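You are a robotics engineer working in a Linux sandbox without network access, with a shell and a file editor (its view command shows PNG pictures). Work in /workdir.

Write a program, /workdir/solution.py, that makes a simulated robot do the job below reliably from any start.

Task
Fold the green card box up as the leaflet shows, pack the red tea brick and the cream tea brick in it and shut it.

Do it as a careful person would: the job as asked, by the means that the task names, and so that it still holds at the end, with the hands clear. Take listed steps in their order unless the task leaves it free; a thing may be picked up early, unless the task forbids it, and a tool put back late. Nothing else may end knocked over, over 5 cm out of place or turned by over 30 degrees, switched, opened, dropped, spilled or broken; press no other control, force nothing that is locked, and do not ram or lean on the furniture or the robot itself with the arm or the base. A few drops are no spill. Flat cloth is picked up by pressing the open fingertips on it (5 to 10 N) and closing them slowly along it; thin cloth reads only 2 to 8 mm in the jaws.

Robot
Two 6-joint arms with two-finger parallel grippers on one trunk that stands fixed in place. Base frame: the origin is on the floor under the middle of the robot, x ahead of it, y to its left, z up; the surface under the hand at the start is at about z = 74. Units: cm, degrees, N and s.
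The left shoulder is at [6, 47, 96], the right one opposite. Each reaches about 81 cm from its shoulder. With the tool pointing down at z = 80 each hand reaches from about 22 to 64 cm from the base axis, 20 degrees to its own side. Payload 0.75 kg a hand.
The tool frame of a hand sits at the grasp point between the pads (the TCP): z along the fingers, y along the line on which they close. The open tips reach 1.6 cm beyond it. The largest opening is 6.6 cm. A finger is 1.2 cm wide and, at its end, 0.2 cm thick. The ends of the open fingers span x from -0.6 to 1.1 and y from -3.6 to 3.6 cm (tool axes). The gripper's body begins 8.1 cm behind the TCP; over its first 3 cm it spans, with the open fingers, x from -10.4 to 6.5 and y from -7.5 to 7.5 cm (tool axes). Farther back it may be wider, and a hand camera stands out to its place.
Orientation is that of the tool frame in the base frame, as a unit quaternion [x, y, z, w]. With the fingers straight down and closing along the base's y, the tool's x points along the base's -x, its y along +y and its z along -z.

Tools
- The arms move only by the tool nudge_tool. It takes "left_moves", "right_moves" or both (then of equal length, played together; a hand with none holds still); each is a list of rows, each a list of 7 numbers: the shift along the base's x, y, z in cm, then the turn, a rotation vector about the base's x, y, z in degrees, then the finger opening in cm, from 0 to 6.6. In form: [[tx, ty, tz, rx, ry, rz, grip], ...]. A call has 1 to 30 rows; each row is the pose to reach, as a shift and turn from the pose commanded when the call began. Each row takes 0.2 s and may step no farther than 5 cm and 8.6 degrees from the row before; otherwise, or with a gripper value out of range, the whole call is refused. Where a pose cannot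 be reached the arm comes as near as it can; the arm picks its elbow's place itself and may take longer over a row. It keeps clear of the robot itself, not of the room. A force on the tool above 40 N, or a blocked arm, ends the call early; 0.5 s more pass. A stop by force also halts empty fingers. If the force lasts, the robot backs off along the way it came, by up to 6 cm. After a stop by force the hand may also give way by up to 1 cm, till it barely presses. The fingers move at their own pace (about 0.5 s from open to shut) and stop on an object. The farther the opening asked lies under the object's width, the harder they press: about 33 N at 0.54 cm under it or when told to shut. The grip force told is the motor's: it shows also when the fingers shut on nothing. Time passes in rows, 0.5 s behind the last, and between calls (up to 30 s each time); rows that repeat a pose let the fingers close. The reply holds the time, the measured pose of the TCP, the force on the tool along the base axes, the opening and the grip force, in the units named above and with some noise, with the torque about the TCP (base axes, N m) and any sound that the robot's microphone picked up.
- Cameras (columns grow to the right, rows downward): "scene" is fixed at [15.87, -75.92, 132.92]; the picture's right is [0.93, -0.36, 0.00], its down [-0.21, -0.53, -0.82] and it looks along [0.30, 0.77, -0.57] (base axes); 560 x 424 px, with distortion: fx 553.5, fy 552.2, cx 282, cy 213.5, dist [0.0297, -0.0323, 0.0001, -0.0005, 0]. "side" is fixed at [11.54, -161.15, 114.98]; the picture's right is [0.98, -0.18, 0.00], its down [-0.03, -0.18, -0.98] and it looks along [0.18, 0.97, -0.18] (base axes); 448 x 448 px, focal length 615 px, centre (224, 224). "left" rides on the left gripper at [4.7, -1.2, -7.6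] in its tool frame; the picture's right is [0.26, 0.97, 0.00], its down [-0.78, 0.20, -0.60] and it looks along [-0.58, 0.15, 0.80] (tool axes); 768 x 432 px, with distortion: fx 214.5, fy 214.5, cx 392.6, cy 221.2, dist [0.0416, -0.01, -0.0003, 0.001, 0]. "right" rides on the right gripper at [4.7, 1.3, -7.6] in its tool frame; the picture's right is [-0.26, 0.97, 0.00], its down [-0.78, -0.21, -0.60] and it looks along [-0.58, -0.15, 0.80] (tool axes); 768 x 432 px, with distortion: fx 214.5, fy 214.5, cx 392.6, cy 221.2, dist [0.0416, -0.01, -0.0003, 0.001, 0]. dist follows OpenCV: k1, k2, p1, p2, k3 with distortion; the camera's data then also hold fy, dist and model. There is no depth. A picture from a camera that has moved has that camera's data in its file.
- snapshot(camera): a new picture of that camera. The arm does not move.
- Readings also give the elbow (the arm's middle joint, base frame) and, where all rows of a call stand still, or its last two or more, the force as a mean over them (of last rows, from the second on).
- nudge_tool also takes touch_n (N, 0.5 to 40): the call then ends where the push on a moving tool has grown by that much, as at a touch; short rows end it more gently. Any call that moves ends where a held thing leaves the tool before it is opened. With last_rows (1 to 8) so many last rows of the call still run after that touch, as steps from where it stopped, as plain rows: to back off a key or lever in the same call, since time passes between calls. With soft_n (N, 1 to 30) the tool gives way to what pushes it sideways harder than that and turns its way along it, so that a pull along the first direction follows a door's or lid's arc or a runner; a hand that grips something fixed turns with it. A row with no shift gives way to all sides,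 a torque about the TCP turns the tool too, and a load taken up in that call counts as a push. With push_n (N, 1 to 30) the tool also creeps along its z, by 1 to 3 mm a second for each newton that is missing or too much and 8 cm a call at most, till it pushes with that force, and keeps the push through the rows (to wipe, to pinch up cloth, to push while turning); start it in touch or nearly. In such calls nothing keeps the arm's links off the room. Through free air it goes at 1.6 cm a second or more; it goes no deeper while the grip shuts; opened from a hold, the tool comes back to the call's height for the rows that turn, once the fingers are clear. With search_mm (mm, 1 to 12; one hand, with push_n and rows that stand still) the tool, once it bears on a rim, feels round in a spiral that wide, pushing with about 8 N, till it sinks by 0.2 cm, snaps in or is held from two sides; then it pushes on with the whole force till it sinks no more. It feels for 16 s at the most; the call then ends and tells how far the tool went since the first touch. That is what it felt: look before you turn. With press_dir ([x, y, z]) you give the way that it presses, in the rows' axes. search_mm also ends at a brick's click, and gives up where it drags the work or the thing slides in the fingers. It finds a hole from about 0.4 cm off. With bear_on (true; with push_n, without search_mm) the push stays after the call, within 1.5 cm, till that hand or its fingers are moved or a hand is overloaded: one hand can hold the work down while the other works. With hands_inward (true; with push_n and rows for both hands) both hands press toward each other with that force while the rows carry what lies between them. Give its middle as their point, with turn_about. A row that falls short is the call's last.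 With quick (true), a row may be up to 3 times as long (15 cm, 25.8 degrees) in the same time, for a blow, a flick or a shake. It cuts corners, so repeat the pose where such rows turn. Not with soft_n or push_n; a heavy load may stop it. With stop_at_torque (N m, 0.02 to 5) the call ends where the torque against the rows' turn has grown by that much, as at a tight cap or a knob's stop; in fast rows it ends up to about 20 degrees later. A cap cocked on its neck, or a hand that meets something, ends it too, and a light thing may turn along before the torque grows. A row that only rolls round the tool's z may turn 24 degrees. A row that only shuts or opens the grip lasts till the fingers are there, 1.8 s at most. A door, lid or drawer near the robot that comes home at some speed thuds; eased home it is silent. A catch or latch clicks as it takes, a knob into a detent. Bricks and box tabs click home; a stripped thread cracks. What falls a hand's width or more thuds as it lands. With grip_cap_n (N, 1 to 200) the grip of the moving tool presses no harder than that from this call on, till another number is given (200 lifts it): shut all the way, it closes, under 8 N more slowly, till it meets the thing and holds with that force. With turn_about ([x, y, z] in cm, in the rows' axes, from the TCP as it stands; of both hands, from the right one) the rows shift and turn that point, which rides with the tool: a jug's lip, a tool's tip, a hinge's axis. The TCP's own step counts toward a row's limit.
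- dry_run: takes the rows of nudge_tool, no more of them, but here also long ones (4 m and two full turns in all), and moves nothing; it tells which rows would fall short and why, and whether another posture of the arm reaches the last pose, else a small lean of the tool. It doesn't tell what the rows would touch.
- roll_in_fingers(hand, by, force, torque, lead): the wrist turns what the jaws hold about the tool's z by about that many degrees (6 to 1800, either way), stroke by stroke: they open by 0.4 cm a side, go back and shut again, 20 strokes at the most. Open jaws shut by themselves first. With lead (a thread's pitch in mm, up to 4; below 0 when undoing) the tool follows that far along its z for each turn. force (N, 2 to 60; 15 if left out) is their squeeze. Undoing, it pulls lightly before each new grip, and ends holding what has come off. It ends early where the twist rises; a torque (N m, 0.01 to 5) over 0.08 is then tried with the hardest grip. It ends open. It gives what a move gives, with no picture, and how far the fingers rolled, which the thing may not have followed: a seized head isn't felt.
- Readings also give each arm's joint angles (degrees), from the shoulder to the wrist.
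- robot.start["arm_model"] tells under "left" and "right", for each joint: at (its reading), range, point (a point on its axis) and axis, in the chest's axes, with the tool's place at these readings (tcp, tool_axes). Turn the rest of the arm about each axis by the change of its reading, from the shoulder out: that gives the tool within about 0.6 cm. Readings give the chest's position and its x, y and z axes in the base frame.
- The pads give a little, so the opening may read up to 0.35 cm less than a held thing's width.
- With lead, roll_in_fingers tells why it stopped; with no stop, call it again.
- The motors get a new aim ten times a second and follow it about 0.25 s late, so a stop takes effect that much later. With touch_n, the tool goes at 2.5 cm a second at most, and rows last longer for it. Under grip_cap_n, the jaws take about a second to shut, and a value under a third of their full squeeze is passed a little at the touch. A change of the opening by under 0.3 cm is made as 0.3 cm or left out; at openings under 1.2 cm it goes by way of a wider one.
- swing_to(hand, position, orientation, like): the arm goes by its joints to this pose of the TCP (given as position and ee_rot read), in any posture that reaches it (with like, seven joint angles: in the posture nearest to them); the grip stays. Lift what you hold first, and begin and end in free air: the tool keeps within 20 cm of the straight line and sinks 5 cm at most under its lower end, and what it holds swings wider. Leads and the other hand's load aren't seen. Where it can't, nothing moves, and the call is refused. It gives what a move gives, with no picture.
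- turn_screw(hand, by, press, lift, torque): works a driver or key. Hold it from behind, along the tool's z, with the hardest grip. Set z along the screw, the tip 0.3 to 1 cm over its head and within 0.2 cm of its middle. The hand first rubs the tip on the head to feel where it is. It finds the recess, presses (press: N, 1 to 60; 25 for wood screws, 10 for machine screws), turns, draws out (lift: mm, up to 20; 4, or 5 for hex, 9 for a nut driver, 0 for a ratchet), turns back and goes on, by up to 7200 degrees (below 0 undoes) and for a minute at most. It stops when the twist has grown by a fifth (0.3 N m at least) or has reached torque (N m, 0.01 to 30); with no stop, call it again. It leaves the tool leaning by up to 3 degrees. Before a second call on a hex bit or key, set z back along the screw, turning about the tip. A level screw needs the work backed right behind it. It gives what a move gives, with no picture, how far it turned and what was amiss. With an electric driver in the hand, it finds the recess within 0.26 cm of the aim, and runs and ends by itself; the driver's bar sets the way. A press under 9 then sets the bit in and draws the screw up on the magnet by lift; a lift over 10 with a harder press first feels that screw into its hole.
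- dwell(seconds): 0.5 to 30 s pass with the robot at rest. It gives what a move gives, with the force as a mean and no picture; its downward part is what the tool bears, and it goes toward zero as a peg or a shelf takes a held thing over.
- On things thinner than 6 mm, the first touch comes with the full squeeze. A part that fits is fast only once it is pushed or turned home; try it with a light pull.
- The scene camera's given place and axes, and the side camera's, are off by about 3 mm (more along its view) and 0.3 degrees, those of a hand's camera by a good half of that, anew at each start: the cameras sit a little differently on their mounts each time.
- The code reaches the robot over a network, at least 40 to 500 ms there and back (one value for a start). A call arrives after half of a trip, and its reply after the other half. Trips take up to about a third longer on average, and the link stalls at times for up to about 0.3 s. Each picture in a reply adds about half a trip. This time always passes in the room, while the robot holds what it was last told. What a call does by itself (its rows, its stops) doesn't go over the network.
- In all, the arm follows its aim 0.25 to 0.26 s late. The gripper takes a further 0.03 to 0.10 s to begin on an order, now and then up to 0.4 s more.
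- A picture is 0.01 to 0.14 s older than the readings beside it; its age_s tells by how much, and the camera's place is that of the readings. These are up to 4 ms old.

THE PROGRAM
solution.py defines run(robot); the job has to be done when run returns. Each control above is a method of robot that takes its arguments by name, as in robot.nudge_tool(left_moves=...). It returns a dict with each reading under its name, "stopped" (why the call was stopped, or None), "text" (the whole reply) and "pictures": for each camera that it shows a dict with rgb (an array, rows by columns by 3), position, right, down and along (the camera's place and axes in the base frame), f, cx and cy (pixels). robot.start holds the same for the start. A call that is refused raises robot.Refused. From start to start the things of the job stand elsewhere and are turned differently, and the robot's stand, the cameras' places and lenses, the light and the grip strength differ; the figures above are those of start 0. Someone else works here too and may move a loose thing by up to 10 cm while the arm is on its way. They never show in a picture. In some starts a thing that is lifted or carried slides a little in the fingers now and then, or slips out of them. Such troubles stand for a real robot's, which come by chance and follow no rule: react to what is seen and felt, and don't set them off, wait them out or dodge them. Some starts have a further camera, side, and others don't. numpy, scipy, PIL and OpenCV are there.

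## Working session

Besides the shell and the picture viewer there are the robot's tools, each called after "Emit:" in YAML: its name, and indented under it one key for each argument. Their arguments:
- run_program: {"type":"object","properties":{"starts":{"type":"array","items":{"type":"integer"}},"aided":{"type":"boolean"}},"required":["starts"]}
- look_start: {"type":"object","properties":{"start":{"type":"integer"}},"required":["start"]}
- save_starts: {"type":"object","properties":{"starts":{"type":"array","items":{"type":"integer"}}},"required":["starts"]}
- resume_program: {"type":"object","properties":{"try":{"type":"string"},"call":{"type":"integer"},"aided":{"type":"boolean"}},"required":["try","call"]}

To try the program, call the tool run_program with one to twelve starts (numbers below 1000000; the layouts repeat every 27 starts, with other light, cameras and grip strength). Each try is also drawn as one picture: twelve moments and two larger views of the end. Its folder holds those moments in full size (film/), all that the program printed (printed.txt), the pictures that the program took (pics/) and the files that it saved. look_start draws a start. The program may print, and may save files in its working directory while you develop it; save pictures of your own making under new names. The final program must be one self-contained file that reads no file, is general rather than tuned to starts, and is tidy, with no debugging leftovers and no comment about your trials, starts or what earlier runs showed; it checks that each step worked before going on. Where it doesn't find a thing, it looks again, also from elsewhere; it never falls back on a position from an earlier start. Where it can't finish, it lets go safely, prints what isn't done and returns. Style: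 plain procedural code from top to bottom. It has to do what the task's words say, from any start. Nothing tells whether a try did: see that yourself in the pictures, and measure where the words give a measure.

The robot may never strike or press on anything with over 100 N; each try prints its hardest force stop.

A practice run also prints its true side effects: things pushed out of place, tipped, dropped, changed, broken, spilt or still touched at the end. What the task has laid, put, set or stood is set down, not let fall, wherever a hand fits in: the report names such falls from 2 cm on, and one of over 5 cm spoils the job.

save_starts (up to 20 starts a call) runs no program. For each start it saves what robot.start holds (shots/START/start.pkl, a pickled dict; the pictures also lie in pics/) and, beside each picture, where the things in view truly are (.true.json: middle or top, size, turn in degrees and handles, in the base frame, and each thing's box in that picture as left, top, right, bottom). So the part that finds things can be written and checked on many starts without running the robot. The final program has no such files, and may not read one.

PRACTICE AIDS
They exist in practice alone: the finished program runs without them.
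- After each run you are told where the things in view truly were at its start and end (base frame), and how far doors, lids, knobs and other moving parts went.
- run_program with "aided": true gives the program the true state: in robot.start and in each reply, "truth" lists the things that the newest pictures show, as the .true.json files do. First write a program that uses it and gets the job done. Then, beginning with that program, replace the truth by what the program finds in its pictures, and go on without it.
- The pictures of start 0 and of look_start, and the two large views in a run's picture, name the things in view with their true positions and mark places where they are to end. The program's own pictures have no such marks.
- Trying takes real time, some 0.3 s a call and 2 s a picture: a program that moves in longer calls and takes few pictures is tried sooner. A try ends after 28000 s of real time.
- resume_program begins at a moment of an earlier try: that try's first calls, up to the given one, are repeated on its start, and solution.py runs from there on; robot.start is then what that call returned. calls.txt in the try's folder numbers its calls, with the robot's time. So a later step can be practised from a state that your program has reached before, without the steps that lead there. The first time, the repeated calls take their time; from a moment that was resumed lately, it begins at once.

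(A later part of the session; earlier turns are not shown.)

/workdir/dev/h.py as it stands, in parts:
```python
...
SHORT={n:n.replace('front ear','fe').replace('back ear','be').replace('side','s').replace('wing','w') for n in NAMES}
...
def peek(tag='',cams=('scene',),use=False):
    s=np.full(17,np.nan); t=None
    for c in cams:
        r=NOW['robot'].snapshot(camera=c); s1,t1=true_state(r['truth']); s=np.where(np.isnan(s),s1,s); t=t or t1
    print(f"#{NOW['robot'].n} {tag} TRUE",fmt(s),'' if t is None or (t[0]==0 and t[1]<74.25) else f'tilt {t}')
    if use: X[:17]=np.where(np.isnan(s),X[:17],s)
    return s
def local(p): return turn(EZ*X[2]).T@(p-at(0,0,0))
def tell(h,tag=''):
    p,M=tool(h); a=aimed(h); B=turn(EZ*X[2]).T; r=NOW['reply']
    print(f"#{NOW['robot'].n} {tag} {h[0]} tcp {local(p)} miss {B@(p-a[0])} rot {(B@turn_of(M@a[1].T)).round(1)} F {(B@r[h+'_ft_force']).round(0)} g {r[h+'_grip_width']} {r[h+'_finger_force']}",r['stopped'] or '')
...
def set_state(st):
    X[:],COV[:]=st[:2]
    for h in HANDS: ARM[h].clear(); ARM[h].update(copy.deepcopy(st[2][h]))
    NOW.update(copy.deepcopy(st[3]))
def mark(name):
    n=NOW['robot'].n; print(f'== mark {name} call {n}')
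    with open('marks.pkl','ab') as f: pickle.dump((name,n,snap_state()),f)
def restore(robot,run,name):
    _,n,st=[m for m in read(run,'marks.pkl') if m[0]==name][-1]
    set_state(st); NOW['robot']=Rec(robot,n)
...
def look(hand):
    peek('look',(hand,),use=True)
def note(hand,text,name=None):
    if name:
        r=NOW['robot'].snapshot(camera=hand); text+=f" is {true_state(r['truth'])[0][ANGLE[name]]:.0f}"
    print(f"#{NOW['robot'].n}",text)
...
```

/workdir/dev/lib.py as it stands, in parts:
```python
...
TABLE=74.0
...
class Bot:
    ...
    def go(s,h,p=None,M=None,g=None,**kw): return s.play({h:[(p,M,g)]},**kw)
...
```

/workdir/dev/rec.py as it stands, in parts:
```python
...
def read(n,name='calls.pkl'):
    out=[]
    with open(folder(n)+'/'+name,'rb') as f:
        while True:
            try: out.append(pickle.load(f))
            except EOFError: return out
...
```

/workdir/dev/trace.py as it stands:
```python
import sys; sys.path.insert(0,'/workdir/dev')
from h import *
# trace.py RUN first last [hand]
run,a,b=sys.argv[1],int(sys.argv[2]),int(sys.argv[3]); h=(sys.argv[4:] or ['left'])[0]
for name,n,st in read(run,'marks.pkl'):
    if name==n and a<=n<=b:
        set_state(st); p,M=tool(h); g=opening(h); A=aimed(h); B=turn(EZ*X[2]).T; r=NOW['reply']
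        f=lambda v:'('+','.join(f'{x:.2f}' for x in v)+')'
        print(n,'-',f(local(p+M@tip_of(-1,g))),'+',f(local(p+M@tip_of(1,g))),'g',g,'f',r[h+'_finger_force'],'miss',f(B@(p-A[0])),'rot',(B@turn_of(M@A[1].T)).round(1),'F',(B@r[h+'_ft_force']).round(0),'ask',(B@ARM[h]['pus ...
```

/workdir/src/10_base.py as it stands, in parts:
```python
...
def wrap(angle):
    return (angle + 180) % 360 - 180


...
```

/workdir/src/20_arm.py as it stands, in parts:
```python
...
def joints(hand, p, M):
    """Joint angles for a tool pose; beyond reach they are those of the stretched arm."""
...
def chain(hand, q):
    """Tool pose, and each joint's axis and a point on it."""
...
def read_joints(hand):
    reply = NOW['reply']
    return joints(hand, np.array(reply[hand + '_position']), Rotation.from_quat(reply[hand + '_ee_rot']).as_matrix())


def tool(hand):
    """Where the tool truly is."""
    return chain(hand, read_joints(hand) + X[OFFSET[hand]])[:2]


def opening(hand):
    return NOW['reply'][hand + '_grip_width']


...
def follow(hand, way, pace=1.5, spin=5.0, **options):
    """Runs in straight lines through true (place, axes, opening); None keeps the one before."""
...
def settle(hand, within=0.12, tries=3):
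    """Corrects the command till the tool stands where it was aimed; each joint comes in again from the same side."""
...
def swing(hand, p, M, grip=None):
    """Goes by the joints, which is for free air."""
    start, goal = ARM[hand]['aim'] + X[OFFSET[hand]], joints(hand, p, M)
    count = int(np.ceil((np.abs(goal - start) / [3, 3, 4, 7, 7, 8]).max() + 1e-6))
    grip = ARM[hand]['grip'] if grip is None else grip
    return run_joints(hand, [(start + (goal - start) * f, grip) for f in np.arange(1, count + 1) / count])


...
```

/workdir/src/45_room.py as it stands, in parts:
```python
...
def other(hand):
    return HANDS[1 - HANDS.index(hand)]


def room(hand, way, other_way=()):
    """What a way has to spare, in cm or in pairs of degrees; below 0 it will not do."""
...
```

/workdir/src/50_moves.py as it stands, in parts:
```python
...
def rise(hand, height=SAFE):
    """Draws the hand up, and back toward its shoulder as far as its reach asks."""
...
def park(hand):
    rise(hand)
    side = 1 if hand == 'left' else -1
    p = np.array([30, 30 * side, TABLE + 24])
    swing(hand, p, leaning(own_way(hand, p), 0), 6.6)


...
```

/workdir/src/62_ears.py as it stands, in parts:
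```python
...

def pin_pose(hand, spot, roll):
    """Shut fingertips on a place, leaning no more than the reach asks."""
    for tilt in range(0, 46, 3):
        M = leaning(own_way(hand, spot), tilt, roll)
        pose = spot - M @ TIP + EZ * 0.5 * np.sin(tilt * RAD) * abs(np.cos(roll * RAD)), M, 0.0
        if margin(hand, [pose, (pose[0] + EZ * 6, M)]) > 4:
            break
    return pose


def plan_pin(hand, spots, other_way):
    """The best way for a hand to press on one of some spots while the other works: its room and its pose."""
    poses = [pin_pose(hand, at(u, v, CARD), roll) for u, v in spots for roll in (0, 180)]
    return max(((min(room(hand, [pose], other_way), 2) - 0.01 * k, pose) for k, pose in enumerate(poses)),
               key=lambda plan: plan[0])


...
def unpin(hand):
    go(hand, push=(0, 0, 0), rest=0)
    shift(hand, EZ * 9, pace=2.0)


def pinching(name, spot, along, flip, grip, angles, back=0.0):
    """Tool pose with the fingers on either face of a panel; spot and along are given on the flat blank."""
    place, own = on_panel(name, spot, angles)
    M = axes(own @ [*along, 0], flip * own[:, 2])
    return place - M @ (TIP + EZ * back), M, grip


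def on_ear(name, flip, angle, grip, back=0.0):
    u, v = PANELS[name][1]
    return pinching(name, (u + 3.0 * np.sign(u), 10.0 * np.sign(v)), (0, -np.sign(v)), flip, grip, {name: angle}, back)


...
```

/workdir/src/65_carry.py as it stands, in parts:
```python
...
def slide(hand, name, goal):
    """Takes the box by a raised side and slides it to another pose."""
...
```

```bash
cd /workdir; python - <<'E'
p='/workdir/src/62_ears.py'; s=open(p).read()
a=s.index('def on_ear'); 
s=s[:a]+'''def on_ear(name, style, angle, grip, back=0.0):
    (u, v), (flip, lean) = PANELS[name][1], style
    along = ray(lean)[::-1] * np.sign([u, -v])
    return pinching(name, (u + 3.0 * np.sign(u), 10.0 * np.sign(v)), along, flip, grip, {name: angle}, back)


def plan_ear(name):
    """Which hand folds an ear, how, and where the other one holds the card down; first comes the room it has."""
    plans = []
    for hand in HANDS:
        for style in [(flip, lean) for lean in (0, 8, -8, 16, -16) for flip in (1, -1)]:
            way = [on_ear(name, style, angle, 0) for angle in range(0, 151, 30)] + [on_ear(name, style, 0, 0, 5)]
            plans.append((min(room(hand, way), 2) - 0.02 * abs(style[1]), hand, style, way))
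    plans = sorted(plans, key=lambda plan: -plan[0])[:3]
    for k, (spare, hand, style, way) in enumerate(plans):
        pin_spare, pose = plan_pin(other(hand), PIN_SPOTS[other(hand)], way) if spare > 0 else (spare, None)
        plans[k] = min(spare, pin_spare), hand, style, pose
    return max(plans, key=lambda plan: plan[0])


def fold_ear(hand, name, style, goal):
    """Pinches an ear from above and rolls it round its crease."""
    rest = X[ANGLE[name]]
    rise(hand, TABLE + 9)
    swing(hand, *on_ear(name, style, rest, 2.4, 5))
    go(hand, *on_ear(name, style, rest, 2.4, 2.2))
    settle(hand, 0.2)
    go(hand, *on_ear(name, style, rest, 2.4))
    go(hand, grip=0)
    caught=opening(hand)
    follow(hand, [on_ear(name, style, angle, 0) for angle in np.linspace(rest, goal, 20)[1:]], spin=8, rest=4)
    note(hand, f'ear {name} got {caught}->{opening(hand)} want {goal}', name); tell(hand)
    back = 0.59 * goal - 3
    follow(hand, [on_ear(name, style, angle, 0) for angle in np.linspace(goal, back, 9)[1:]], spin=8, rest=0)
    go(hand, grip=2.4)
    go(hand, *on_ear(name, style, back, 2.4, 5), pace=2.0)
'''
s=s.replace('''def pin_pose(''','''PIN_SPOTS = {'right': [(13.5, 0), (13.5, -5), (13.5, 5), (9, -4), (9, 4)],
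             'left': [(-2, 0), (-9, 0), (-14, 0), (-14, 5), (-20, 0)]}


def pin_pose(''')
open(p,'w').write(s)
E
cat > dev/t6.py <<'E'
import sys; sys.path.insert(0,'/workdir/dev')
from h import *
st=[m for m in read(34,'marks.pkl') if m[0]=='side+'][-1][2]; set_state(st)
for pose in ((37.7,15,-48),(38,16,-50),(40,13,-50),(42,11,-50),(43,9,-50),(42,12,-70),(40,10,-85),(42,5,-90)):
    X[:3]=pose; out=[]
    for name in ('front ear+','front ear-','back ear+','back ear-'):
        a,hand,style,p=plan_ear(name)
        out.append(f"{SHORT[name]} {a:.1f} {hand[0]} {style} {None if p is None else local(p[0]+p[1]@TIP)[:2].round()}")
    print(pose,' | '.join(out))
E
time python dev/t6.py
```

```text
(37.7, 15, -48) fe+ -2.4 l (1, 16) [13. -5.] | fe- 1.8 r (1, 8) [-14.   5.] | be+ 2.0 l (-1, 0) [14.  0.] | be- 0.2 l (1, 0) [14.  0.]
(38, 16, -50) fe+ -0.1 l (1, 0) [9. 4.] | fe- -0.1 l (1, 0) [9. 4.] | be+ 2.0 l (-1, 0) [14. -0.] | be- 0.2 l (1, 0) [14. -0.]
(40, 13, -50) fe+ -0.6 l (1, 0) None | fe- 1.8 r (1, 8) [-14.   5.] | be+ 2.0 l (-1, 0) [14. -0.] | be- 1.1 l (1, 0) [14. -0.]
(42, 11, -50) fe+ -2.2 l (-1, 8) None | fe- 1.8 r (1, 8) [-14.   5.] | be+ 2.0 l (-1, 0) [14. -0.] | be- 1.7 l (1, 8) [14. -0.]
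(43, 9, -50) fe+ -6.3 l (1, 0) None | fe- 1.8 r (1, 8) [-14.   5.] | be+ 2.0 l (-1, 0) [14. -0.] | be- 1.6 l (1, 8) [14. -0.]
(42, 12, -70) fe+ -6.3 l (1, 0) None | fe- 1.8 r (1, 8) [-14.   5.] | be+ 2.0 l (-1, 0) [14. -0.] | be- 2.0 l (1, 0) [14. -0.]
(40, 10, -85) fe+ -6.4 l (1, 0) None | fe- 1.9 r (1, 0) [-20.  -0.] | be+ 2.0 l (-1, 0) [14. -5.] | be- 1.8 l (-1, 8) [14.  5.]
(42, 5, -90) fe+ -6.3 r (1, 0) None | fe- 1.9 r (1, 0) [-20.   0.] | be+ -1.9 l (-1, 0) None | be- 1.8 l (-1, 8) [14.  5.]
real	0m4.471s
user	0m4.234s
sys	0m0.077s
```

```bash
cd /workdir; cat > dev/t7.py <<'E'
import sys; sys.path.insert(0,'/workdir/dev')
from h import *
st=[m for m in read(34,'marks.pkl') if m[0]=='side+'][-1][2]; set_state(st)
name='front ear+'
for pose in ((37.7,15,-48),(37,17,-55),(38,16,-65)):
  X[:3]=pose
  for style in [(f,l) for l in (0,8,16) for f in (1,-1)]:
    way=[on_ear(name, style, angle, 0) for angle in range(0, 151, 30)] + [on_ear(name, style, 0, 0, 5)]
    q=np.unwrap([joints('left',p,M) for p,M,_ in way],period=360,axis=0)
    print(pose,style,round(room('left',way),1),'q1',q[:,1].round(0),'q2',q[:,2].min().round(),'q5',q[[0,5],5].round(),[round(float(room('right',[pin_pose('right',at(u,v,CARD),r)],way)),1) for u,v in ((13.5,-5),(9,-5),(3,-2)) for r in (0,180)])
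E
python dev/t7.py
```

```text
(37.7, 15, -48) (1, 0) 2.7 q1 [55. 53. 50. 47. 45. 44. 51.] q2 53.0 q5 [-162.  -10.] [-2.5, -15.0, -2.5, -15.0, -2.5, -6.0]
(37.7, 15, -48) (-1, 0) -0.8 q1 [56. 54. 50. 47. 44. 43. 53.] q2 49.0 q5 [ 17. 170.] [-2.5, -15.0, -2.5, -15.0, -2.5, -6.0]
(37.7, 15, -48) (1, 8) 4.4 q1 [48. 49. 49. 49. 50. 50. 43.] q2 66.0 q5 [-159.  -10.] [-2.5, -15.0, -2.5, -15.0, -2.5, -6.0]
(37.7, 15, -48) (-1, 8) -1.0 q1 [50. 49. 49. 49. 48. 48. 44.] q2 66.0 q5 [ 21. 170.] [-2.5, -15.0, -2.5, -15.0, -2.5, -6.0]
(37.7, 15, -48) (1, 16) 3.4 q1 [44. 46. 49. 52. 55. 57. 37.] q2 53.0 q5 [-153.  -11.] [-2.3, -15.0, -2.5, -15.0, -2.5, -6.0]
(37.7, 15, -48) (-1, 16) -0.8 q1 [45. 46. 49. 51. 54. 55. 38.] q2 57.0 q5 [ 26. 170.] [-2.5, -15.0, -2.5, -15.0, -2.5, -6.0]
(37, 17, -55) (1, 0) 5.5 q1 [53. 51. 48. 45. 43. 43. 50.] q2 56.0 q5 [-156.   -3.] [-2.5, -15.0, -2.5, -15.0, -2.5, -6.0]
(37, 17, -55) (-1, 0) -4.5 q1 [54. 52. 48. 45. 42. 41. 51.] q2 53.0 q5 [ 24. 177.] [-2.5, -15.0, -2.5, -15.0, -2.5, -6.0]
(37, 17, -55) (1, 8) 6.8 q1 [47. 48. 48. 48. 49. 49. 42.] q2 69.0 q5 [-151.   -3.] [-2.5, -15.0, -2.5, -15.0, -1.5, -6.0]
(37, 17, -55) (-1, 8) -4.3 q1 [48. 48. 48. 48. 47. 47. 43.] q2 69.0 q5 [ 28. 177.] [-2.5, -15.0, -2.5, -15.0, -2.5, -6.0]
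(37, 17, -55) (1, 16) 4.0 q1 [43. 45. 48. 52. 55. 56. 37.] q2 56.0 q5 [-145.   -4.] [-2.3, -15.0, -2.5, -15.0, -1.4, -6.0]
(37, 17, -55) (-1, 16) -4.0 q1 [44. 46. 48. 51. 53. 54. 37.] q2 59.0 q5 [ 34. 176.] [-2.5, -15.0, -2.5, -15.0, -2.5, -6.0]
(38, 16, -65) (1, 0) 2.1 q1 [60. 57. 53. 50. 48. 48. 58.] q2 40.0 q5 [-149.    4.] [-2.5, -15.0, -2.5, -15.0, -2.5, -6.0]
(38, 16, -65) (-1, 0) -7.9 q1 [62. 58. 53. 49. 47. 46. 60.] q2 35.0 q5 [ 30. 184.] [-2.5, -15.0, -2.5, -15.0, -2.5, -6.0]
(38, 16, -65) (1, 8) 4.7 q1 [53. 53. 54. 54. 55. 55. 48.] q2 57.0 q5 [-145.    3.] [-2.5, -15.0, -2.5, -15.0, -1.6, -6.0]
(38, 16, -65) (-1, 8) -7.4 q1 [54. 54. 54. 53. 53. 53. 50.] q2 56.0 q5 [ 34. 183.] [-2.5, -15.0, -2.5, -15.0, -2.5, -6.0]
(38, 16, -65) (1, 16) -0.1 q1 [48. 51. 55. 59. 63. 64. 42.] q2 39.0 q5 [-139.    1.] [-2.5, -15.0, -2.5, -15.0, -2.1, -6.0]
(38, 16, -65) (-1, 16) -6.8 q1 [49. 51. 55. 58. 61. 62. 43.] q2 44.0 q5 [ 40. 182.] [-2.5, -15.0, -2.5, -15.0, -2.5, -6.0]
```

```bash
cd /workdir; python - <<'E'
p='/workdir/src/62_ears.py'; s=open(p).read()
s=s.replace("for roll in (0, 180)]","for roll in (0, 155, -155, 90, -90)]").replace("- 0.01 * k, pose)","- 0.002 * k, pose)")
s=s.replace("'right': [(13.5, 0), (13.5, -5), (13.5, 5), (9, -4), (9, 4)]","'right': [(13.5, 0), (14, -5.5), (14, 5.5), (9, -4), (2, -1)]")
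open(p,'w').write(s)
E
python dev/t6.py
```

```text
(37.7, 15, -48) fe+ 1.7 l (1, 16) [14. -5.] | fe- 1.8 r (1, 8) [-14.   5.] | be+ 2.0 l (-1, 0) [14.  0.] | be- 0.2 l (1, 0) [14.  0.]
(38, 16, -50) fe+ 1.8 l (1, 8) [14. -5.] | fe- -0.5 l (1, 0) [14.  5.] | be+ 2.0 l (-1, 0) [14. -0.] | be- 0.2 l (1, 0) [14. -0.]
(40, 13, -50) fe+ 1.4 l (1, 8) [14. -5.] | fe- 1.8 r (1, 8) [-14.   5.] | be+ 2.0 l (-1, 0) [14. -0.] | be- 1.1 l (1, 0) [14. -0.]
(42, 11, -50) fe+ -2.2 l (-1, 8) None | fe- 1.8 r (1, 8) [-14.   5.] | be+ 2.0 l (-1, 0) [14. -0.] | be- 2.0 l (1, 0) [14. -0.]
(43, 9, -50) fe+ -6.3 l (1, 0) None | fe- 2.0 r (1, 0) [-14.   5.] | be+ 2.0 l (-1, 0) [14. -0.] | be- 2.0 l (1, 0) [14. -0.]
(42, 12, -70) fe+ -6.3 l (1, 0) None | fe- 1.8 r (1, 8) [-14.   5.] | be+ 2.0 l (-1, 0) [14. -0.] | be- 2.0 l (1, 0) [14. -0.]
(40, 10, -85) fe+ -6.4 l (1, 0) None | fe- 2.0 r (1, 0) [-14.   5.] | be+ 2.0 l (-1, 0) [14.  0.] | be- 2.0 l (-1, 0) [14.  6.]
(42, 5, -90) fe+ -6.3 r (1, 0) None | fe- 2.0 r (1, 0) [-14.   5.] | be+ -1.9 l (-1, 0) None | be- 2.0 l (-1, 0) [14.  5.]
```

```bash
cd /workdir; cat > solution.py <<'E'
import sys; sys.path.insert(0,'/workdir/dev')
from h import *
def run(robot):
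    restore(robot,34,'side+'); look('left')
    slide('left','side-',np.array([40,13,-50.])); look('left')
    for name in ('front ear+','back ear+','back ear-','front ear-'):
        spare,hand,style,pose=plan_ear(name); print(name,round(spare,1),hand,style)
        if name in ('front ear+','back ear+','front ear-'):
            if name!='front ear+': unpin('right')
            park(hand); pin(other(hand),pose,8); tell(other(hand),'pin')
        fold_ear(hand,name,style,146)
        peek('after',(hand,'scene'),use=True)
        mark(name)
    unpin('left'); park('right'); peek('end',('left','scene'),use=True); mark('ears')
E
```

```text
(no output)
```

Emit:
resume_program:
  try: "runs/034_start20"
  call: 154
  aided: true

```text
start 20: the program ran to its end; ended at 431 s after 83 calls; force stops 0; side effects: none; picture: runs/035_start20/film.png
truly, at the start (base frame, cm): green card box middle [40.9, 8.6, 74.1], turned 14.0 degrees; tea brick middle [40.4, -22.4, 74.8], turned -54.0 degrees; green card box inside top [40.9, 8.8, 74.3], turned 14.0 degrees; tea brick middle [54.5, -25.3, 74.8], turned -113.0 degrees; green card box inner wall middle [44.2, -4.7, 74.1], turned to 0.0 degrees (shut 90.0, open 0.0); green card box left side middle [31.5, 6.4, 74.1], turned to 0.0 degrees (shut 90.0, open 0.0); green card box left front ear middle [33.7, -2.5, 74.1], turned to -0.0 degrees (shut 90.0, open 0.0); green card box wall top middle [43.6, -2.4, 74.1], turned to -0.0 degrees (shut 90.0, open 0.0); green card box left back ear middle [29.4, 15.0, 74.1], turned to 0.0 degrees (shut 90.0, open 0.0); green card box front wall middle [43.1, -0.1, 74.1], turned to -0.0 degrees (shut 90.0, open 0.0); green card box back wall middle [38.8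, 17.4, 74.1], turned to -0.0 degrees (shut 90.0, open 0.0); green card box left lid wing middle [28.3, 23.8, 74.1], turned to 0.0 degrees (shut 90.0, open 0.0); green card box right front ear middle [52.5, 2.1, 74.1], turned to -0.0 degrees (shut 90.0, open 0.0); green card box lid middle [36.8, 25.6, 74.1], turned to 0.0 degrees (shut 90.0, open 0.0); green card box right side middle [50.4, 10.9, 74.1], turned to 0.0 degrees (shut 90.0, open 0.0); green card box right back ear middle [48.3, 19.6, 74.1], turned to 0.0 degrees (shut 90.0, open 0.0)
truly, at the end (base frame, cm): green card box middle [39.4, 14.6, 74.2], turned 37.0 degrees; tea brick middle [40.4, -22.4, 74.8], turned -54.0 degrees; green card box inside top [39.3, 14.7, 74.3], turned 37.0 degrees; tea brick middle [54.5, -25.3, 74.8], turned -113.0 degrees; green card box right back ear middle [40.0, 23.9, 76.8], turned to 77.7 degrees (shut 90.0, open 0.0); green card box right lid wing middle [35.7, 34.0, 74.2], turned to 0.1 degrees (shut 90.0, open 0.0); green card box lid middle [28.9, 28.5, 74.2], turned to 0.0 degrees (shut 90.0, open 0.0); green card box back wall middle [34.0, 21.8, 74.2], turned to -0.0 degrees (shut 90.0, open 0.0); green card box left back ear middle [30.6, 16.8, 76.5], turned to 78.5 degrees (shut 90.0, open 0.0); green card box lid flap middle [24.1, 34.9, 74.2], turned to 0.0 degrees (shut 90.0, open 0.0); green card box right side middle [46.0, 19.6, 76.1], turned to 71.7 degrees (shut 90.0, open 0.0); green card box left lid wing middle [21.8, 23.4, 74.2], turned to 0.1 degrees (shut 90.0, open 0.0); green card box left side middle [33.0, 9.8, 76.2], turned to 80.3 degrees (shut 90.0, open 0.0); green card box right front ear middle [48.6, 12.3, 76.9], turned to 72.1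 degrees (shut 90.0, open 0.0); green card box left front ear middle [39.3, 5.7, 76.6], turned to 78.9 degrees (shut 90.0, open 0.0); green card box front wall middle [44.8, 7.5, 74.2], turned to -0.0 degrees (shut 90.0, open 0.0)
truly, parts that move: green card box inner wall turns from 90 (shut) to 0 (open) degrees: 0 at the start, 0 to 1.7 on the way, 0.6 at the end; green card box left side turns from 90 (shut) to 0 (open) degrees: 0 at the start, 0 to 141.2 on the way, 80.3 at the end; green card box left front ear turns from 90 (shut) to 0 (open) degrees: -0 at the start, -10.3 to 145.7 on the way, 78.9 at the end; green card box wall top turns from 90 (shut) to 0 (open) degrees: -0 at the start, -0.1 to 0.8 on the way, 0.6 at the end; green card box left back ear turns from 90 (shut) to 0 (open) degrees: 0 at the start, -10.7 to 145 on the way, 78.5 at the end; green card box front wall turns from 90 (shut) to 0 (open) degrees: -0 at the start, -2.8 to 0.5 on the way, -0 at the end; green card box back wall turns from 90 (shut) to 0 (open) degrees: -0 at the start, -0.6 to 0.2 on the way, -0 at the end; green card box left lid wing turns from 90 (shut) to 0 (open) degrees: 0 at the start, 0 to 0.1 on the way, 0.1 at the end
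#155 look TRUE (37.74,15.04,-47.8) s+=80 s-=81 
#163 look TRUE (39.94,12.92,-49.9) s+=80 s-=80 
front ear+ 1.5 left (1, 8)
#168 pin r tcp [14.28 -6.38  1.73] miss [ 0.33 -0.27 -0.28] rot [-0.4 -0.2  0.1] F [ 0.  1. 13.] g 0.0 26.1 
#177 ear front ear+ got 0.2->0.39 want 146 is 132
#177  l tcp [4.84 7.38 4.3 ] miss [ 0.27  0.37 -0.03] rot [0.2 0.7 2.2] F [-2. -2.  0.] g 0.39 32.8 
#182 after TRUE (39.48,14.40,-54.1) s+=73 fe+=72 s-=80 
== mark front ear+ call 182
back ear+ 2.0 left (-1, 0)
#189 pin r tcp [13.75 -0.78  1.89] miss [ 0.13 -0.31 -0.32] rot [-0.7 -0.1 -0.3] F [ 0.  3. 11.] g 0.0 26.0 
#196 ear back ear+ got 0.2->0.2 want 146 is 144
#196  l tcp [-3.99  6.86  4.58] miss [ 0.39 -0.6   0.1 ] rot [-0.9 -1.1 -0.9] F [-1. -5.  2.] g 0.2 32.9 
#201 after TRUE (39.48,14.50,-54.1) s+=72 fe+=72 be+=78 s-=80 
== mark back ear+ call 201
back ear- 0.6 left (1, 0)
#207 ear back ear- got 0.2->0.2 want 146 is 145
#207  l tcp [-4.21 -6.6   4.38] miss [ 0.16  0.27 -0.03] rot [-0.2 -1.6  0.5] F [-2.  1.  1.] g 0.2 32.6 
#212 after TRUE (39.18,14.54,-53.5) front=-2 s+=72 fe+=72 be+=78 s-=81 be-=79 
== mark back ear- call 212
front ear- 1.8 right (1, 8)
#220 pin l tcp [-13.87   5.07   2.01] miss [-0.2  -0.06  0.  ] rot [-0.4  0.3  0.5] F [-3. -3. 18.] g 0.0 23.0 
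#226 ear front ear- got 0.2->0.2 want 146 is 146
#226  r tcp [ 4.53 -6.47  4.47] miss [ 0.54  0.1  -0.01] rot [-0.2 -0.5 -0.3] F [-1.  3. -2.] g 0.2 33.2 
#231 after TRUE (39.39,14.61,-52.7) be+=78 s-=80 fe-=79 be-=78 
== mark front ear- call 231
#237 end TRUE (39.42,14.60,-53.0) s+=72 fe+=72 be+=78 s-=80 fe-=79 be-=78 
== mark ears call 237
```

```bash
cd /workdir; python dev/trace.py 35 169 181; python dev/show.py 35 left,right 177 181 196 226 -c 2 -s 0.8
```

```text
169 - (8.82,10.40,7.38) + (8.84,8.05,7.78) g 2.38 f 0.2 miss (-0.09,0.29,0.24) rot [ 0.1 -1.6 -0.3] F [-8. -2.  1.] ask [0. 0. 0.]
170 - (9.02,9.89,4.31) + (9.05,7.55,4.72) g 2.38 f 0.0 miss (-0.26,0.25,-0.09) rot [-0.  -1.1 -0. ] F [-7. -3.  2.] ask [0. 0. 0.]
171 - (8.69,9.51,3.68) + (8.73,7.17,4.09) g 2.38 f 0.0 miss (-0.52,-0.12,-0.70) rot [-0.3  1.  -0. ] F [-6. -1.  1.] ask [0. 0. 0.]
172 - (8.96,9.51,4.18) + (9.01,7.16,4.59) g 2.38 f 0.0 miss (-0.27,-0.13,-0.20) rot [-0.   0.4  0.3] F [-1. -0.  1.] ask [0. 0. 0.]
173 - (8.88,9.65,3.80) + (8.92,7.30,4.21) g 2.38 f 0.0 miss (-0.34,0.01,-0.58) rot [-0.1  0.7 -0.1] F [ 1. -0.  2.] ask [0. 0. 0.]
174 - (9.28,9.33,1.63) + (9.32,6.98,2.06) g 2.38 f 0.1 miss (-0.24,0.07,-0.59) rot [-0.5  0.9 -0.3] F [-8. -2.  1.] ask [0. 0. 0.]
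175 - (9.43,8.00,1.87) + (9.44,7.81,1.91) g 0.2 f 33.4 miss (-0.11,-0.18,-0.55) rot [-0.5  0.7 -0.4] F [-3.  0.  3.] ask [0. 0. 0.]
176 - (4.47,6.60,2.74) + (4.24,6.91,2.69) g 0.39 f 32.8 miss (0.27,0.37,-0.03) rot [0.2 0.7 2.2] F [-2. -2.  0.] ask [0. 0. 0.]
178 - (6.40,5.70,2.58) + (6.20,5.68,2.59) g 0.2 f 33.2 miss (-0.57,0.58,-0.38) rot [-0.4  1.8 -0.3] F [ 6.  4. -1.] ask [0. 0. 0.]
179 - (7.54,5.85,2.46) + (5.18,5.57,2.58) g 2.38 f 0.0 miss (-0.52,0.61,-0.44) rot [-0.4  1.6 -0.1] F [ 2.  1. -0.] ask [0. 0. 0.]
180 - (7.51,6.66,7.02) + (5.15,6.39,7.15) g 2.38 f 0.0 miss (-0.46,-0.10,-0.64) rot [-0.7  1.8 -0.3] F [ 0. -1. -3.] ask [0. 0. 0.]
[177, 181, 196, 226]
```

View /workdir/v.png

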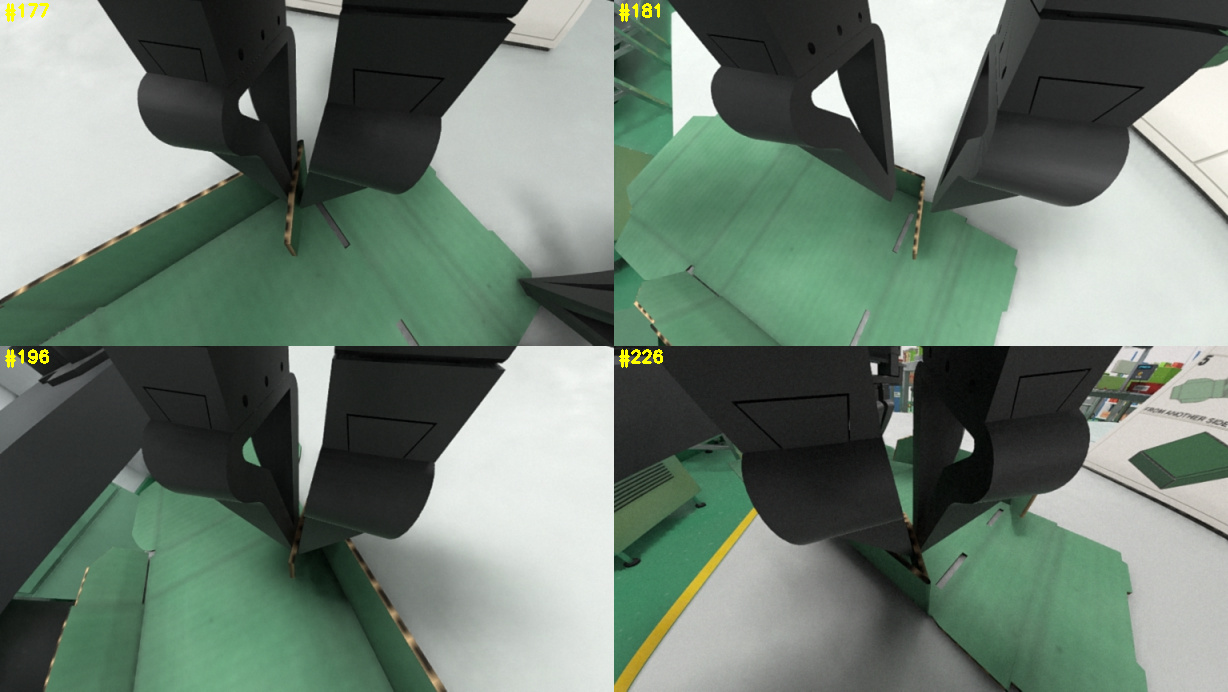

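```bash
cd /workdir; cat > dev/jtrace.py <<'E'
import sys; sys.path.insert(0,'/workdir/dev')
from h import *
run,a,b=sys.argv[1],int(sys.argv[2]),int(sys.argv[3]); h=(sys.argv[4:] or ['left'])[0]
for name,n,st in read(run,'marks.pkl'):
    if name==n and a<=n<=b:
        set_state(st); A=ARM[h]; q=read_joints(h); c=joints(h,*A['command'])
        print(n,'q',q.round(0),'err',wrap(q-A['aim']),'slack',A['slack'].round(1),'trim',A['trim'],'q-cmd-sag',wrap(q-c-sag(h,q)))
E
python dev/jtrace.py 35 169 174;  python dev/jtrace.py 35 189 194; python dev/jtrace.py 35 220 224 right; cat dev/fric2.py
```

```text
169 q [ -31.   49.   57.  -14.   69. -159.] err [ 0.46 -1.44  2.46 -0.69 -2.35  1.5 ] slack [ 1.  1. -1. -1. -1. -1.] trim [ 0.19 -0.26 -0.76 -0.18 -0.11 -0.2 ] q-cmd-sag [ 0.1  -1.93  3.7  -0.44 -2.17  1.95]
170 q [ -32.   52.   58.  -14.   66. -159.] err [ 0.45 -1.24  2.74 -0.67 -2.4   1.22] slack [-1.   1.   0.1 -1.  -1.   0.3] trim [ 0.19 -0.26 -0.76 -0.18 -0.11 -0.2 ] q-cmd-sag [ 0.42 -1.73  3.47 -0.42 -2.22  1.35]
171 q [ -32.   54.   56.  -14.   68. -161.] err [ 0.03  0.13  1.1  -0.01 -0.16  0.12] slack [-1.  1.  1. -1. -1.  1.] trim [-0.25  0.99 -2.5   0.5   2.3  -1.42] q-cmd-sag [ 0.46 -1.61  3.12 -0.43 -2.38  1.29]
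172 q [ -32.   53.   56.  -13.   68. -161.] err [-0.09 -0.31  0.97  0.11 -0.35 -0.35] slack [-1.  1.  1. -1. -1.  1.] trim [-0.29  0.86 -2.5   0.51  2.46 -1.54] q-cmd-sag [ 0.36 -1.92  3.   -0.32 -2.73  0.94]
173 q [ -32.   54.   55.  -14.   68. -160.] err [ 0.09  0.28  0.57  0.05 -0.11  0.21] slack [-1.  1.  1. -1. -1.  1.] trim [-0.19  1.17 -2.5   0.4   2.5  -1.19] q-cmd-sag [ 0.45 -1.64  2.6  -0.27 -2.53  1.15]
174 q [ -33.   57.   54.  -14.   67. -160.] err [ 0.22  0.92 -0.67 -0.2   0.84  0.45] slack [-1.  1. -1. -1. -1.  1.] trim [-0.19  1.17 -2.5   0.4   2.5  -1.19] q-cmd-sag [ 0.58 -1.    2.31 -0.52 -1.58  1.39]
189 q [-34.  -9. 116.  -1.  76.  -1.] err [-0.08  1.14 -1.29  0.55  1.76 -0.67] slack [-1. -1.  1.  1. -1.  1.] trim [-0.19  1.17 -2.5   0.4   2.5  -1.19] q-cmd-sag [ 0.28  0.71  0.74  0.07 -0.66  0.27]
190 q [-20.  31.  95. -16.  67.  42.] err [-0.35  1.63 -1.67  1.1   1.5  -0.86] slack [ 1.  1. -1. -1. -1.  1.] trim [-0.19  1.17 -2.5   0.4   2.5  -1.19] q-cmd-sag [-0.33 -0.31  1.31  0.78 -0.92  0.08]
191 q [-21.  33.  97. -17.  63.  42.] err [-0.22  1.73 -2.    0.93  1.89 -1.07] slack [-1.  1.  1. -1. -1.  1.] trim [-0.19  1.17 -2.5   0.4   2.5  -1.19] q-cmd-sag [ 0.14 -0.21  0.02  0.61 -0.53 -0.13]
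192 q [-21.  31.  99. -17.  61.  43.] err [ 0.12 -0.02  0.07  0.34 -0.04  0.09] slack [-1.  1.  1. -1. -1.  1.] trim [ 0.03 -0.56 -0.5  -0.53  0.61 -0.12] q-cmd-sag [ 0.26 -0.22  0.09  0.95 -0.58 -0.04]
193 q [-21.  34. 100. -18.  58.  44.] err [-0.03 -0.02  0.01  0.29 -0.01  0.  ] slack [-1.  1.  1. -1. -1.  1.] trim [ 0.03 -0.56 -0.5  -0.53  0.61 -0.12] q-cmd-sag [ 0.11 -0.22  0.03  0.9  -0.54 -0.13]
194 q [-21.  34. 100. -18.  58.  44.] err [ 0.01 -0.04  0.18  0.12 -0.22  0.29] slack [-1.  1.  1. -1. -1.  1.] trim [ 0.03 -0.56 -0.5  -0.53  0.61 -0.12] q-cmd-sag [ 0.15 -0.23  0.2   0.73 -0.75  0.16]
220 q [ 36. -10. 117.  -2.  75.  -1.] err [ 0.28 -0.15  0.38  0.11 -0.12  0.23] slack [-1.  -1.   1.  -0.5  1.   1. ] trim [0. 0. 0. 0. 0. 0.] q-cmd-sag [ 0.45  0.61 -0.1   0.16 -0.2  -0.01]
221 q [ 61.  52.  52. -14.  73. 118.] err [-0.12 -0.12  0.08  0.04 -0.17 -0.2 ] slack [ 1.  1. -1. -1. -1.  1.] trim [0. 0. 0. 0. 0. 0.] q-cmd-sag [-0.29 -0.87  0.56  0.12 -0.09 -0.45]
222 q [ 61.  54.  52. -14.  70. 119.] err [ 0.01 -0.15  0.21  0.12 -0.02 -0.  ] slack [-1.   1.   0.9 -1.  -1.   1. ] trim [0. 0. 0. 0. 0. 0.] q-cmd-sag [ 0.18 -0.89 -0.24  0.2   0.06 -0.25]
223 q [ 61.  57.  51. -14.  69. 119.] err [ 0.18  0.1  -0.37  0.25  0.32 -0.05] slack [-1.  1. -1. -1. -1.  1.] trim [0. 0. 0. 0. 0. 0.] q-cmd-sag [ 0.35 -0.65  0.1   0.33  0.4  -0.3 ]
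224 q [ 61.  57.  51. -14.  68. 119.] err [ 0.07  0.15 -0.41  0.36 -0.04  0.  ] slack [-1.  1. -1. -1. -1.  1.] trim [0. 0. 0. 0. 0. 0.] q-cmd-sag [ 0.24 -0.6   0.06  0.44  0.04 -0.25]
import sys; sys.path.insert(0,'/workdir/dev')
from h import *
R=[]
for run in sys.argv[1:]:
    prev=None
    for name,n,st in read(run,'marks.pkl'):
        if name!=n: continue
        set_state(st); h='left'; a=ARM[h]; q=read_joints(h); c=joints(h,*a['command'])
        ok=np.abs(a['push']).max()==0 and np.abs(c-q).max()<3.2 and tool(h)[0][2]>76.3 and a['slack'].any()
        if ok and prev is not None: R.append(np.r_[int(run),n,q,c+sag(h,q)-q,a['slack'],q-prev])
        prev=q
R=np.array(R); q=R[:,2:8]; lag=R[:,8:14]; sl=R[:,14:20]; mv=R[:,20:26]
print(len(R))
for j in range(6):
    out=[]
    for lo,hi in ((0.0,0.03),(0.03,0.3),(0.3,1),(1,4),(4,400)):
        for s in (1,-1):
            m=(sl[:,j]*s>0.99)&(np.abs(mv[:,j])>=lo)&(np.abs(mv[:,j])<hi)
            out.append(f"{np.median(lag[m,j]):+.2f}~{1.48*np.median(np.abs(lag[m,j]-np.median(lag[m,j]))):.2f}({m.sum()})" if m.sum()>2 else '-')
    print(j,' '.join(out))
for j in (1,2):
    m=(np.abs(sl[:,j])>0.99)&(np.abs(mv[:,j])>0.2)
    o=np.argsort(q[m,1])
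    print(j,' '.join(f"{a:.0f}:{b:+.2f}{'^' if s>0 else 'v'}" for a,b,s in zip(q[m,1][o],lag[m,j][o],sl[m,j][o]))[:2500])
```

```bash
cd /workdir; cat > dev/t8.py <<'E'
import sys; sys.path.insert(0,'/workdir/dev')
from h import *
# fit a command offset (base-fixed shift, tool-fixed turn) + sag/friction model on free-air rests
def rows(run,h,a,b):
    out=[]; prev=None
    for name,n,st in read(run,'marks.pkl'):
        if name!=n or not a<=n<=b: continue
        set_state(st); A=ARM[h]; q=read_joints(h); p,M=A['command']; c=joints(h,p,M)
        moved=prev is not None and np.abs(q-prev).max()>0.1; prev=q
        if moved and not np.abs(A['push']).max() and tool(h)[0][2]>77 and A['grip']>1:
            _,_,ax,pt=chain(h,c); G=np.vstack([np.cross(ax,p-pt).T*RAD,M.T@ax.T])
            out.append((n,np.linalg.inv(G),wrap(q-c-sag(h,q)),A['slack'].copy(),q))
    return out
for run,h,a,b in ((35,'left',155,237),(34,'left',61,168),(34,'left',177,300),(34,'left',24,55),(35,'right',155,237)):
    R=rows(run,h,a,b)
    if len(R)<3: continue
    J=np.vstack([r[1] for r in R]); y=np.concatenate([r[2]+FRICTION*r[3] for r in R]); w=np.concatenate([np.where(np.abs(r[3])>0.99,1,0.3)/[.15,.3,.3,.15,.15,.2] for r in R])
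    d=np.linalg.lstsq(J*w[:,None],y*w,rcond=None)[0]; res=(y-J@d).reshape(-1,6); full=np.array([np.abs(r[3])>0.99 for r in R])
    print(run,h,len(R),'offset',d,'before',np.sqrt((y.reshape(-1,6)**2*full).sum(0)/full.sum(0)),'after',np.sqrt((res**2*full).sum(0)/full.sum(0)))
    if run==35 and h=='left':
        for r,e in zip(R,res): print('  ',r[0],r[4].round(0),r[3].round(1),e)
E
python dev/t8.py
```

```text
35 left 34 offset [-0.2   0.27 -0.55 -0.24  0.59  0.4 ] before [0.27 0.54 1.61 0.54 1.26 0.88] after [0.16 0.17 0.27 0.18 0.23 0.2 ]
   157 [-59.  32.  90.   9.  61. -18.] [-1. -1. -1.  1.  1. -1.] [ 0.12 -0.05  0.03 -0.31  0.18  0.17]
   158 [-59.  38.  92.  10.  54. -18.] [ 1.  1.  1.  1. -1. -1.] [-0.18 -0.01  0.17 -0.15  0.06  0.43]
   161 [-58.  41.  84.  10.  57. -15.] [ 1.  1. -1. -1.  1.  1.] [-0.23 -0.11  0.25 -0.12 -0.05 -0.3 ]
   162 [-58.  36.  82.   9.  64. -14.] [-1. -1. -1. -1.  1.  1.] [ 0.04  0.1   0.01 -0.25  0.05 -0.  ]
   164 [-59.  32.  79.   9.  71. -13.] [-1. -1. -1. -1.  1.  1.] [-0.06  0.1   0.01 -0.01 -0.09 -0.27]
   165 [-34. -10. 117.  -1.  74.   0.] [ 1. -1.  1. -1.  1.  1.] [-0.14 -0.23  0.   -0.03  0.18  0.08]
   166 [-34. -10. 117.  -1.  74.   0.] [ 1. -1.  1. -1.  1.  1.] [-0.09 -0.27  0.11 -0.07  0.23  0.1 ]
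   169 [ -31.   49.   57.  -14.   69. -159.] [ 1.  1. -1. -1. -1. -1.] [ 0.   -0.22  0.2   0.12  0.17  0.39]
   170 [ -32.   52.   58.  -14.   66. -159.] [-1.   1.   0.1 -1.  -1.   0.3] [-0.   -0.14  0.66  0.17  0.06  0.08]
   171 [ -32.   54.   56.  -14.   68. -161.] [-1.  1.  1. -1. -1.  1.] [ 0.03  0.02  0.7   0.1  -0.05  0.26]
   172 [ -32.   53.   56.  -13.   68. -161.] [-1.  1.  1. -1. -1.  1.] [-0.06 -0.28  0.56  0.2  -0.4  -0.09]
   173 [ -32.   54.   55.  -14.   68. -160.] [-1.  1.  1. -1. -1.  1.] [ 0.03 -0.02  0.18  0.26 -0.22  0.12]
   174 [ -33.   57.   54.  -14.   67. -160.] [-1.  1. -1. -1. -1.  1.] [ 0.17  0.61 -1.07  0.04  0.76  0.33]
   179 [-32.  58.  51. -19.  79. -75.] [ 1. -1.  1. -1. -1. -1.] [ 0.59  0.   -0.12  0.5   0.22  0.08]
   180 [-31.  55.  47. -18.  85. -76.] [ 1. -1. -1.  1.  1. -1.] [-0.05  0.28 -0.13  0.15  0.12 -0.1 ]
   183 [-31.  55.  48. -18.  85. -76.] [ 1. -1. -1.  1.  1. -1.] [-0.06  0.02  0.24  0.19 -0.29 -0.03]
   184 [-31.  55.  48. -18.  85. -76.] [ 1. -1. -1.  1.  1. -1.] [-0.02  0.09 -0.1   0.22 -0.04 -0.03]
   185 [-31.  52.  44. -18.  91. -78.] [ 1. -1. -1.  1.  1. -1.] [-0.04  0.08  0.24  0.05 -0.21 -0.07]
   186 [-34.  -9. 115.  -1.  76.  -1.] [-1. -1.  1.  1. -1.  1.] [ 0.11  0.04 -0.03 -0.08 -0.16  0.17]
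   187 [-34.  -9. 115.  -1.  76.  -1.] [-1. -1.  1.  1. -1.  1.] [ 0.09 -0.05  0.1  -0.08 -0.21  0.15]
   190 [-20.  31.  95. -16.  67.  42.] [ 1.  1. -1. -1. -1.  1.] [-0.18  0.13  0.19  0.2  -0.37 -0.15]
   191 [-21.  33.  97. -17.  63.  42.] [-1.  1.  1. -1. -1.  1.] [-0.04  0.13 -0.03  0.03  0.   -0.32]
   192 [-21.  31.  99. -17.  61.  43.] [-1.  1.  1. -1. -1.  1.] [ 0.08  0.14  0.03  0.37 -0.03 -0.23]
   193 [-21.  34. 100. -18.  58.  44.] [-1.  1.  1. -1. -1.  1.] [-0.07  0.08  0.04  0.32 -0.01 -0.29]
   198 [-26.  34.  98. -20.  60. -44.] [ 1. -1.  1. -1. -1.  1.] [-0.49  0.09 -0.15 -0.05  0.38 -0.4 ]
   199 [-24.  29.  95. -18.  67. -45.] [ 1. -1. -1.  1.  1. -1.] [-0.04  0.03  0.18  0.16 -0.14 -0.11]
   202 [-60.  17. 115.  11.  51. -16.] [-1. -1.  1.  1. -1.  1.] [ 0.05  0.03 -0.21 -0.14  0.33  0.1 ]
   203 [-59.  21. 116.  12.  46. -17.] [ 1.  1.  1.  1. -1. -1.] [ 0.16  0.1   0.08 -0.   -0.07  0.16]
   204 [-59.  25. 116.  13.  43. -17.] [ 1.  1.  1.  1. -1. -1.] [-0.09  0.19  0.07 -0.14 -0.13  0.23]
   209 [-55.  26. 112.  13.  45.  71.] [ 0.3 -1.   1.   1.  -1.  -1. ] [ 0.39 -0.07 -0.04  0.12  0.19 -0.19]
   210 [-56.  20. 110.  11.  52.  72.] [-1. -1. -1. -1.  1.  1.] [ 0.07  0.06  0.01 -0.08 -0.14 -0.07]
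   213 [-56.  19. 110.  11.  52.  72.] [-1. -1. -1. -1.  1.  1.] [ 0.01 -0.   -0.    0.05 -0.19 -0.1 ]
   216 [-56.  19. 110.  11.  52.  72.] [-1. -1. -1. -1.  1.  1.] [-0.   -0.2  -0.16 -0.05 -0.19  0.02]
   217 [-56.  19. 110.  11.  53.  72.] [-1. -1. -1. -1.  1.  1.] [-0.02  0.01 -0.08 -0.07  0.01 -0.05]
34 left 37 offset [-0.27  0.27 -0.6  -0.12  0.65  0.43] before [0.21 0.45 0.72 0.43 0.48 0.34] after [0.11 0.12 0.2  0.2  0.18 0.2 ]
34 left 32 offset [-0.07  0.13 -0.07 -0.13  0.37  0.12] before [0.2  0.27 0.26 0.48 0.18 0.47] after [0.12 0.24 0.21 0.2  0.19 0.25]
34 left 8 offset [-0.    0.07 -0.19  0.    0.1  -0.07] before [0.07 0.23 0.2  0.13 0.26 0.21] after [0.07 0.14 0.17 0.12 0.17 0.21]
35 right 10 offset [-0.05  0.03 -0.07  0.1   0.11 -0.13] before [0.2  0.18 0.2  0.17 0.23 0.12] after [0.17 0.15 0.23 0.12 0.15 0.11]
```

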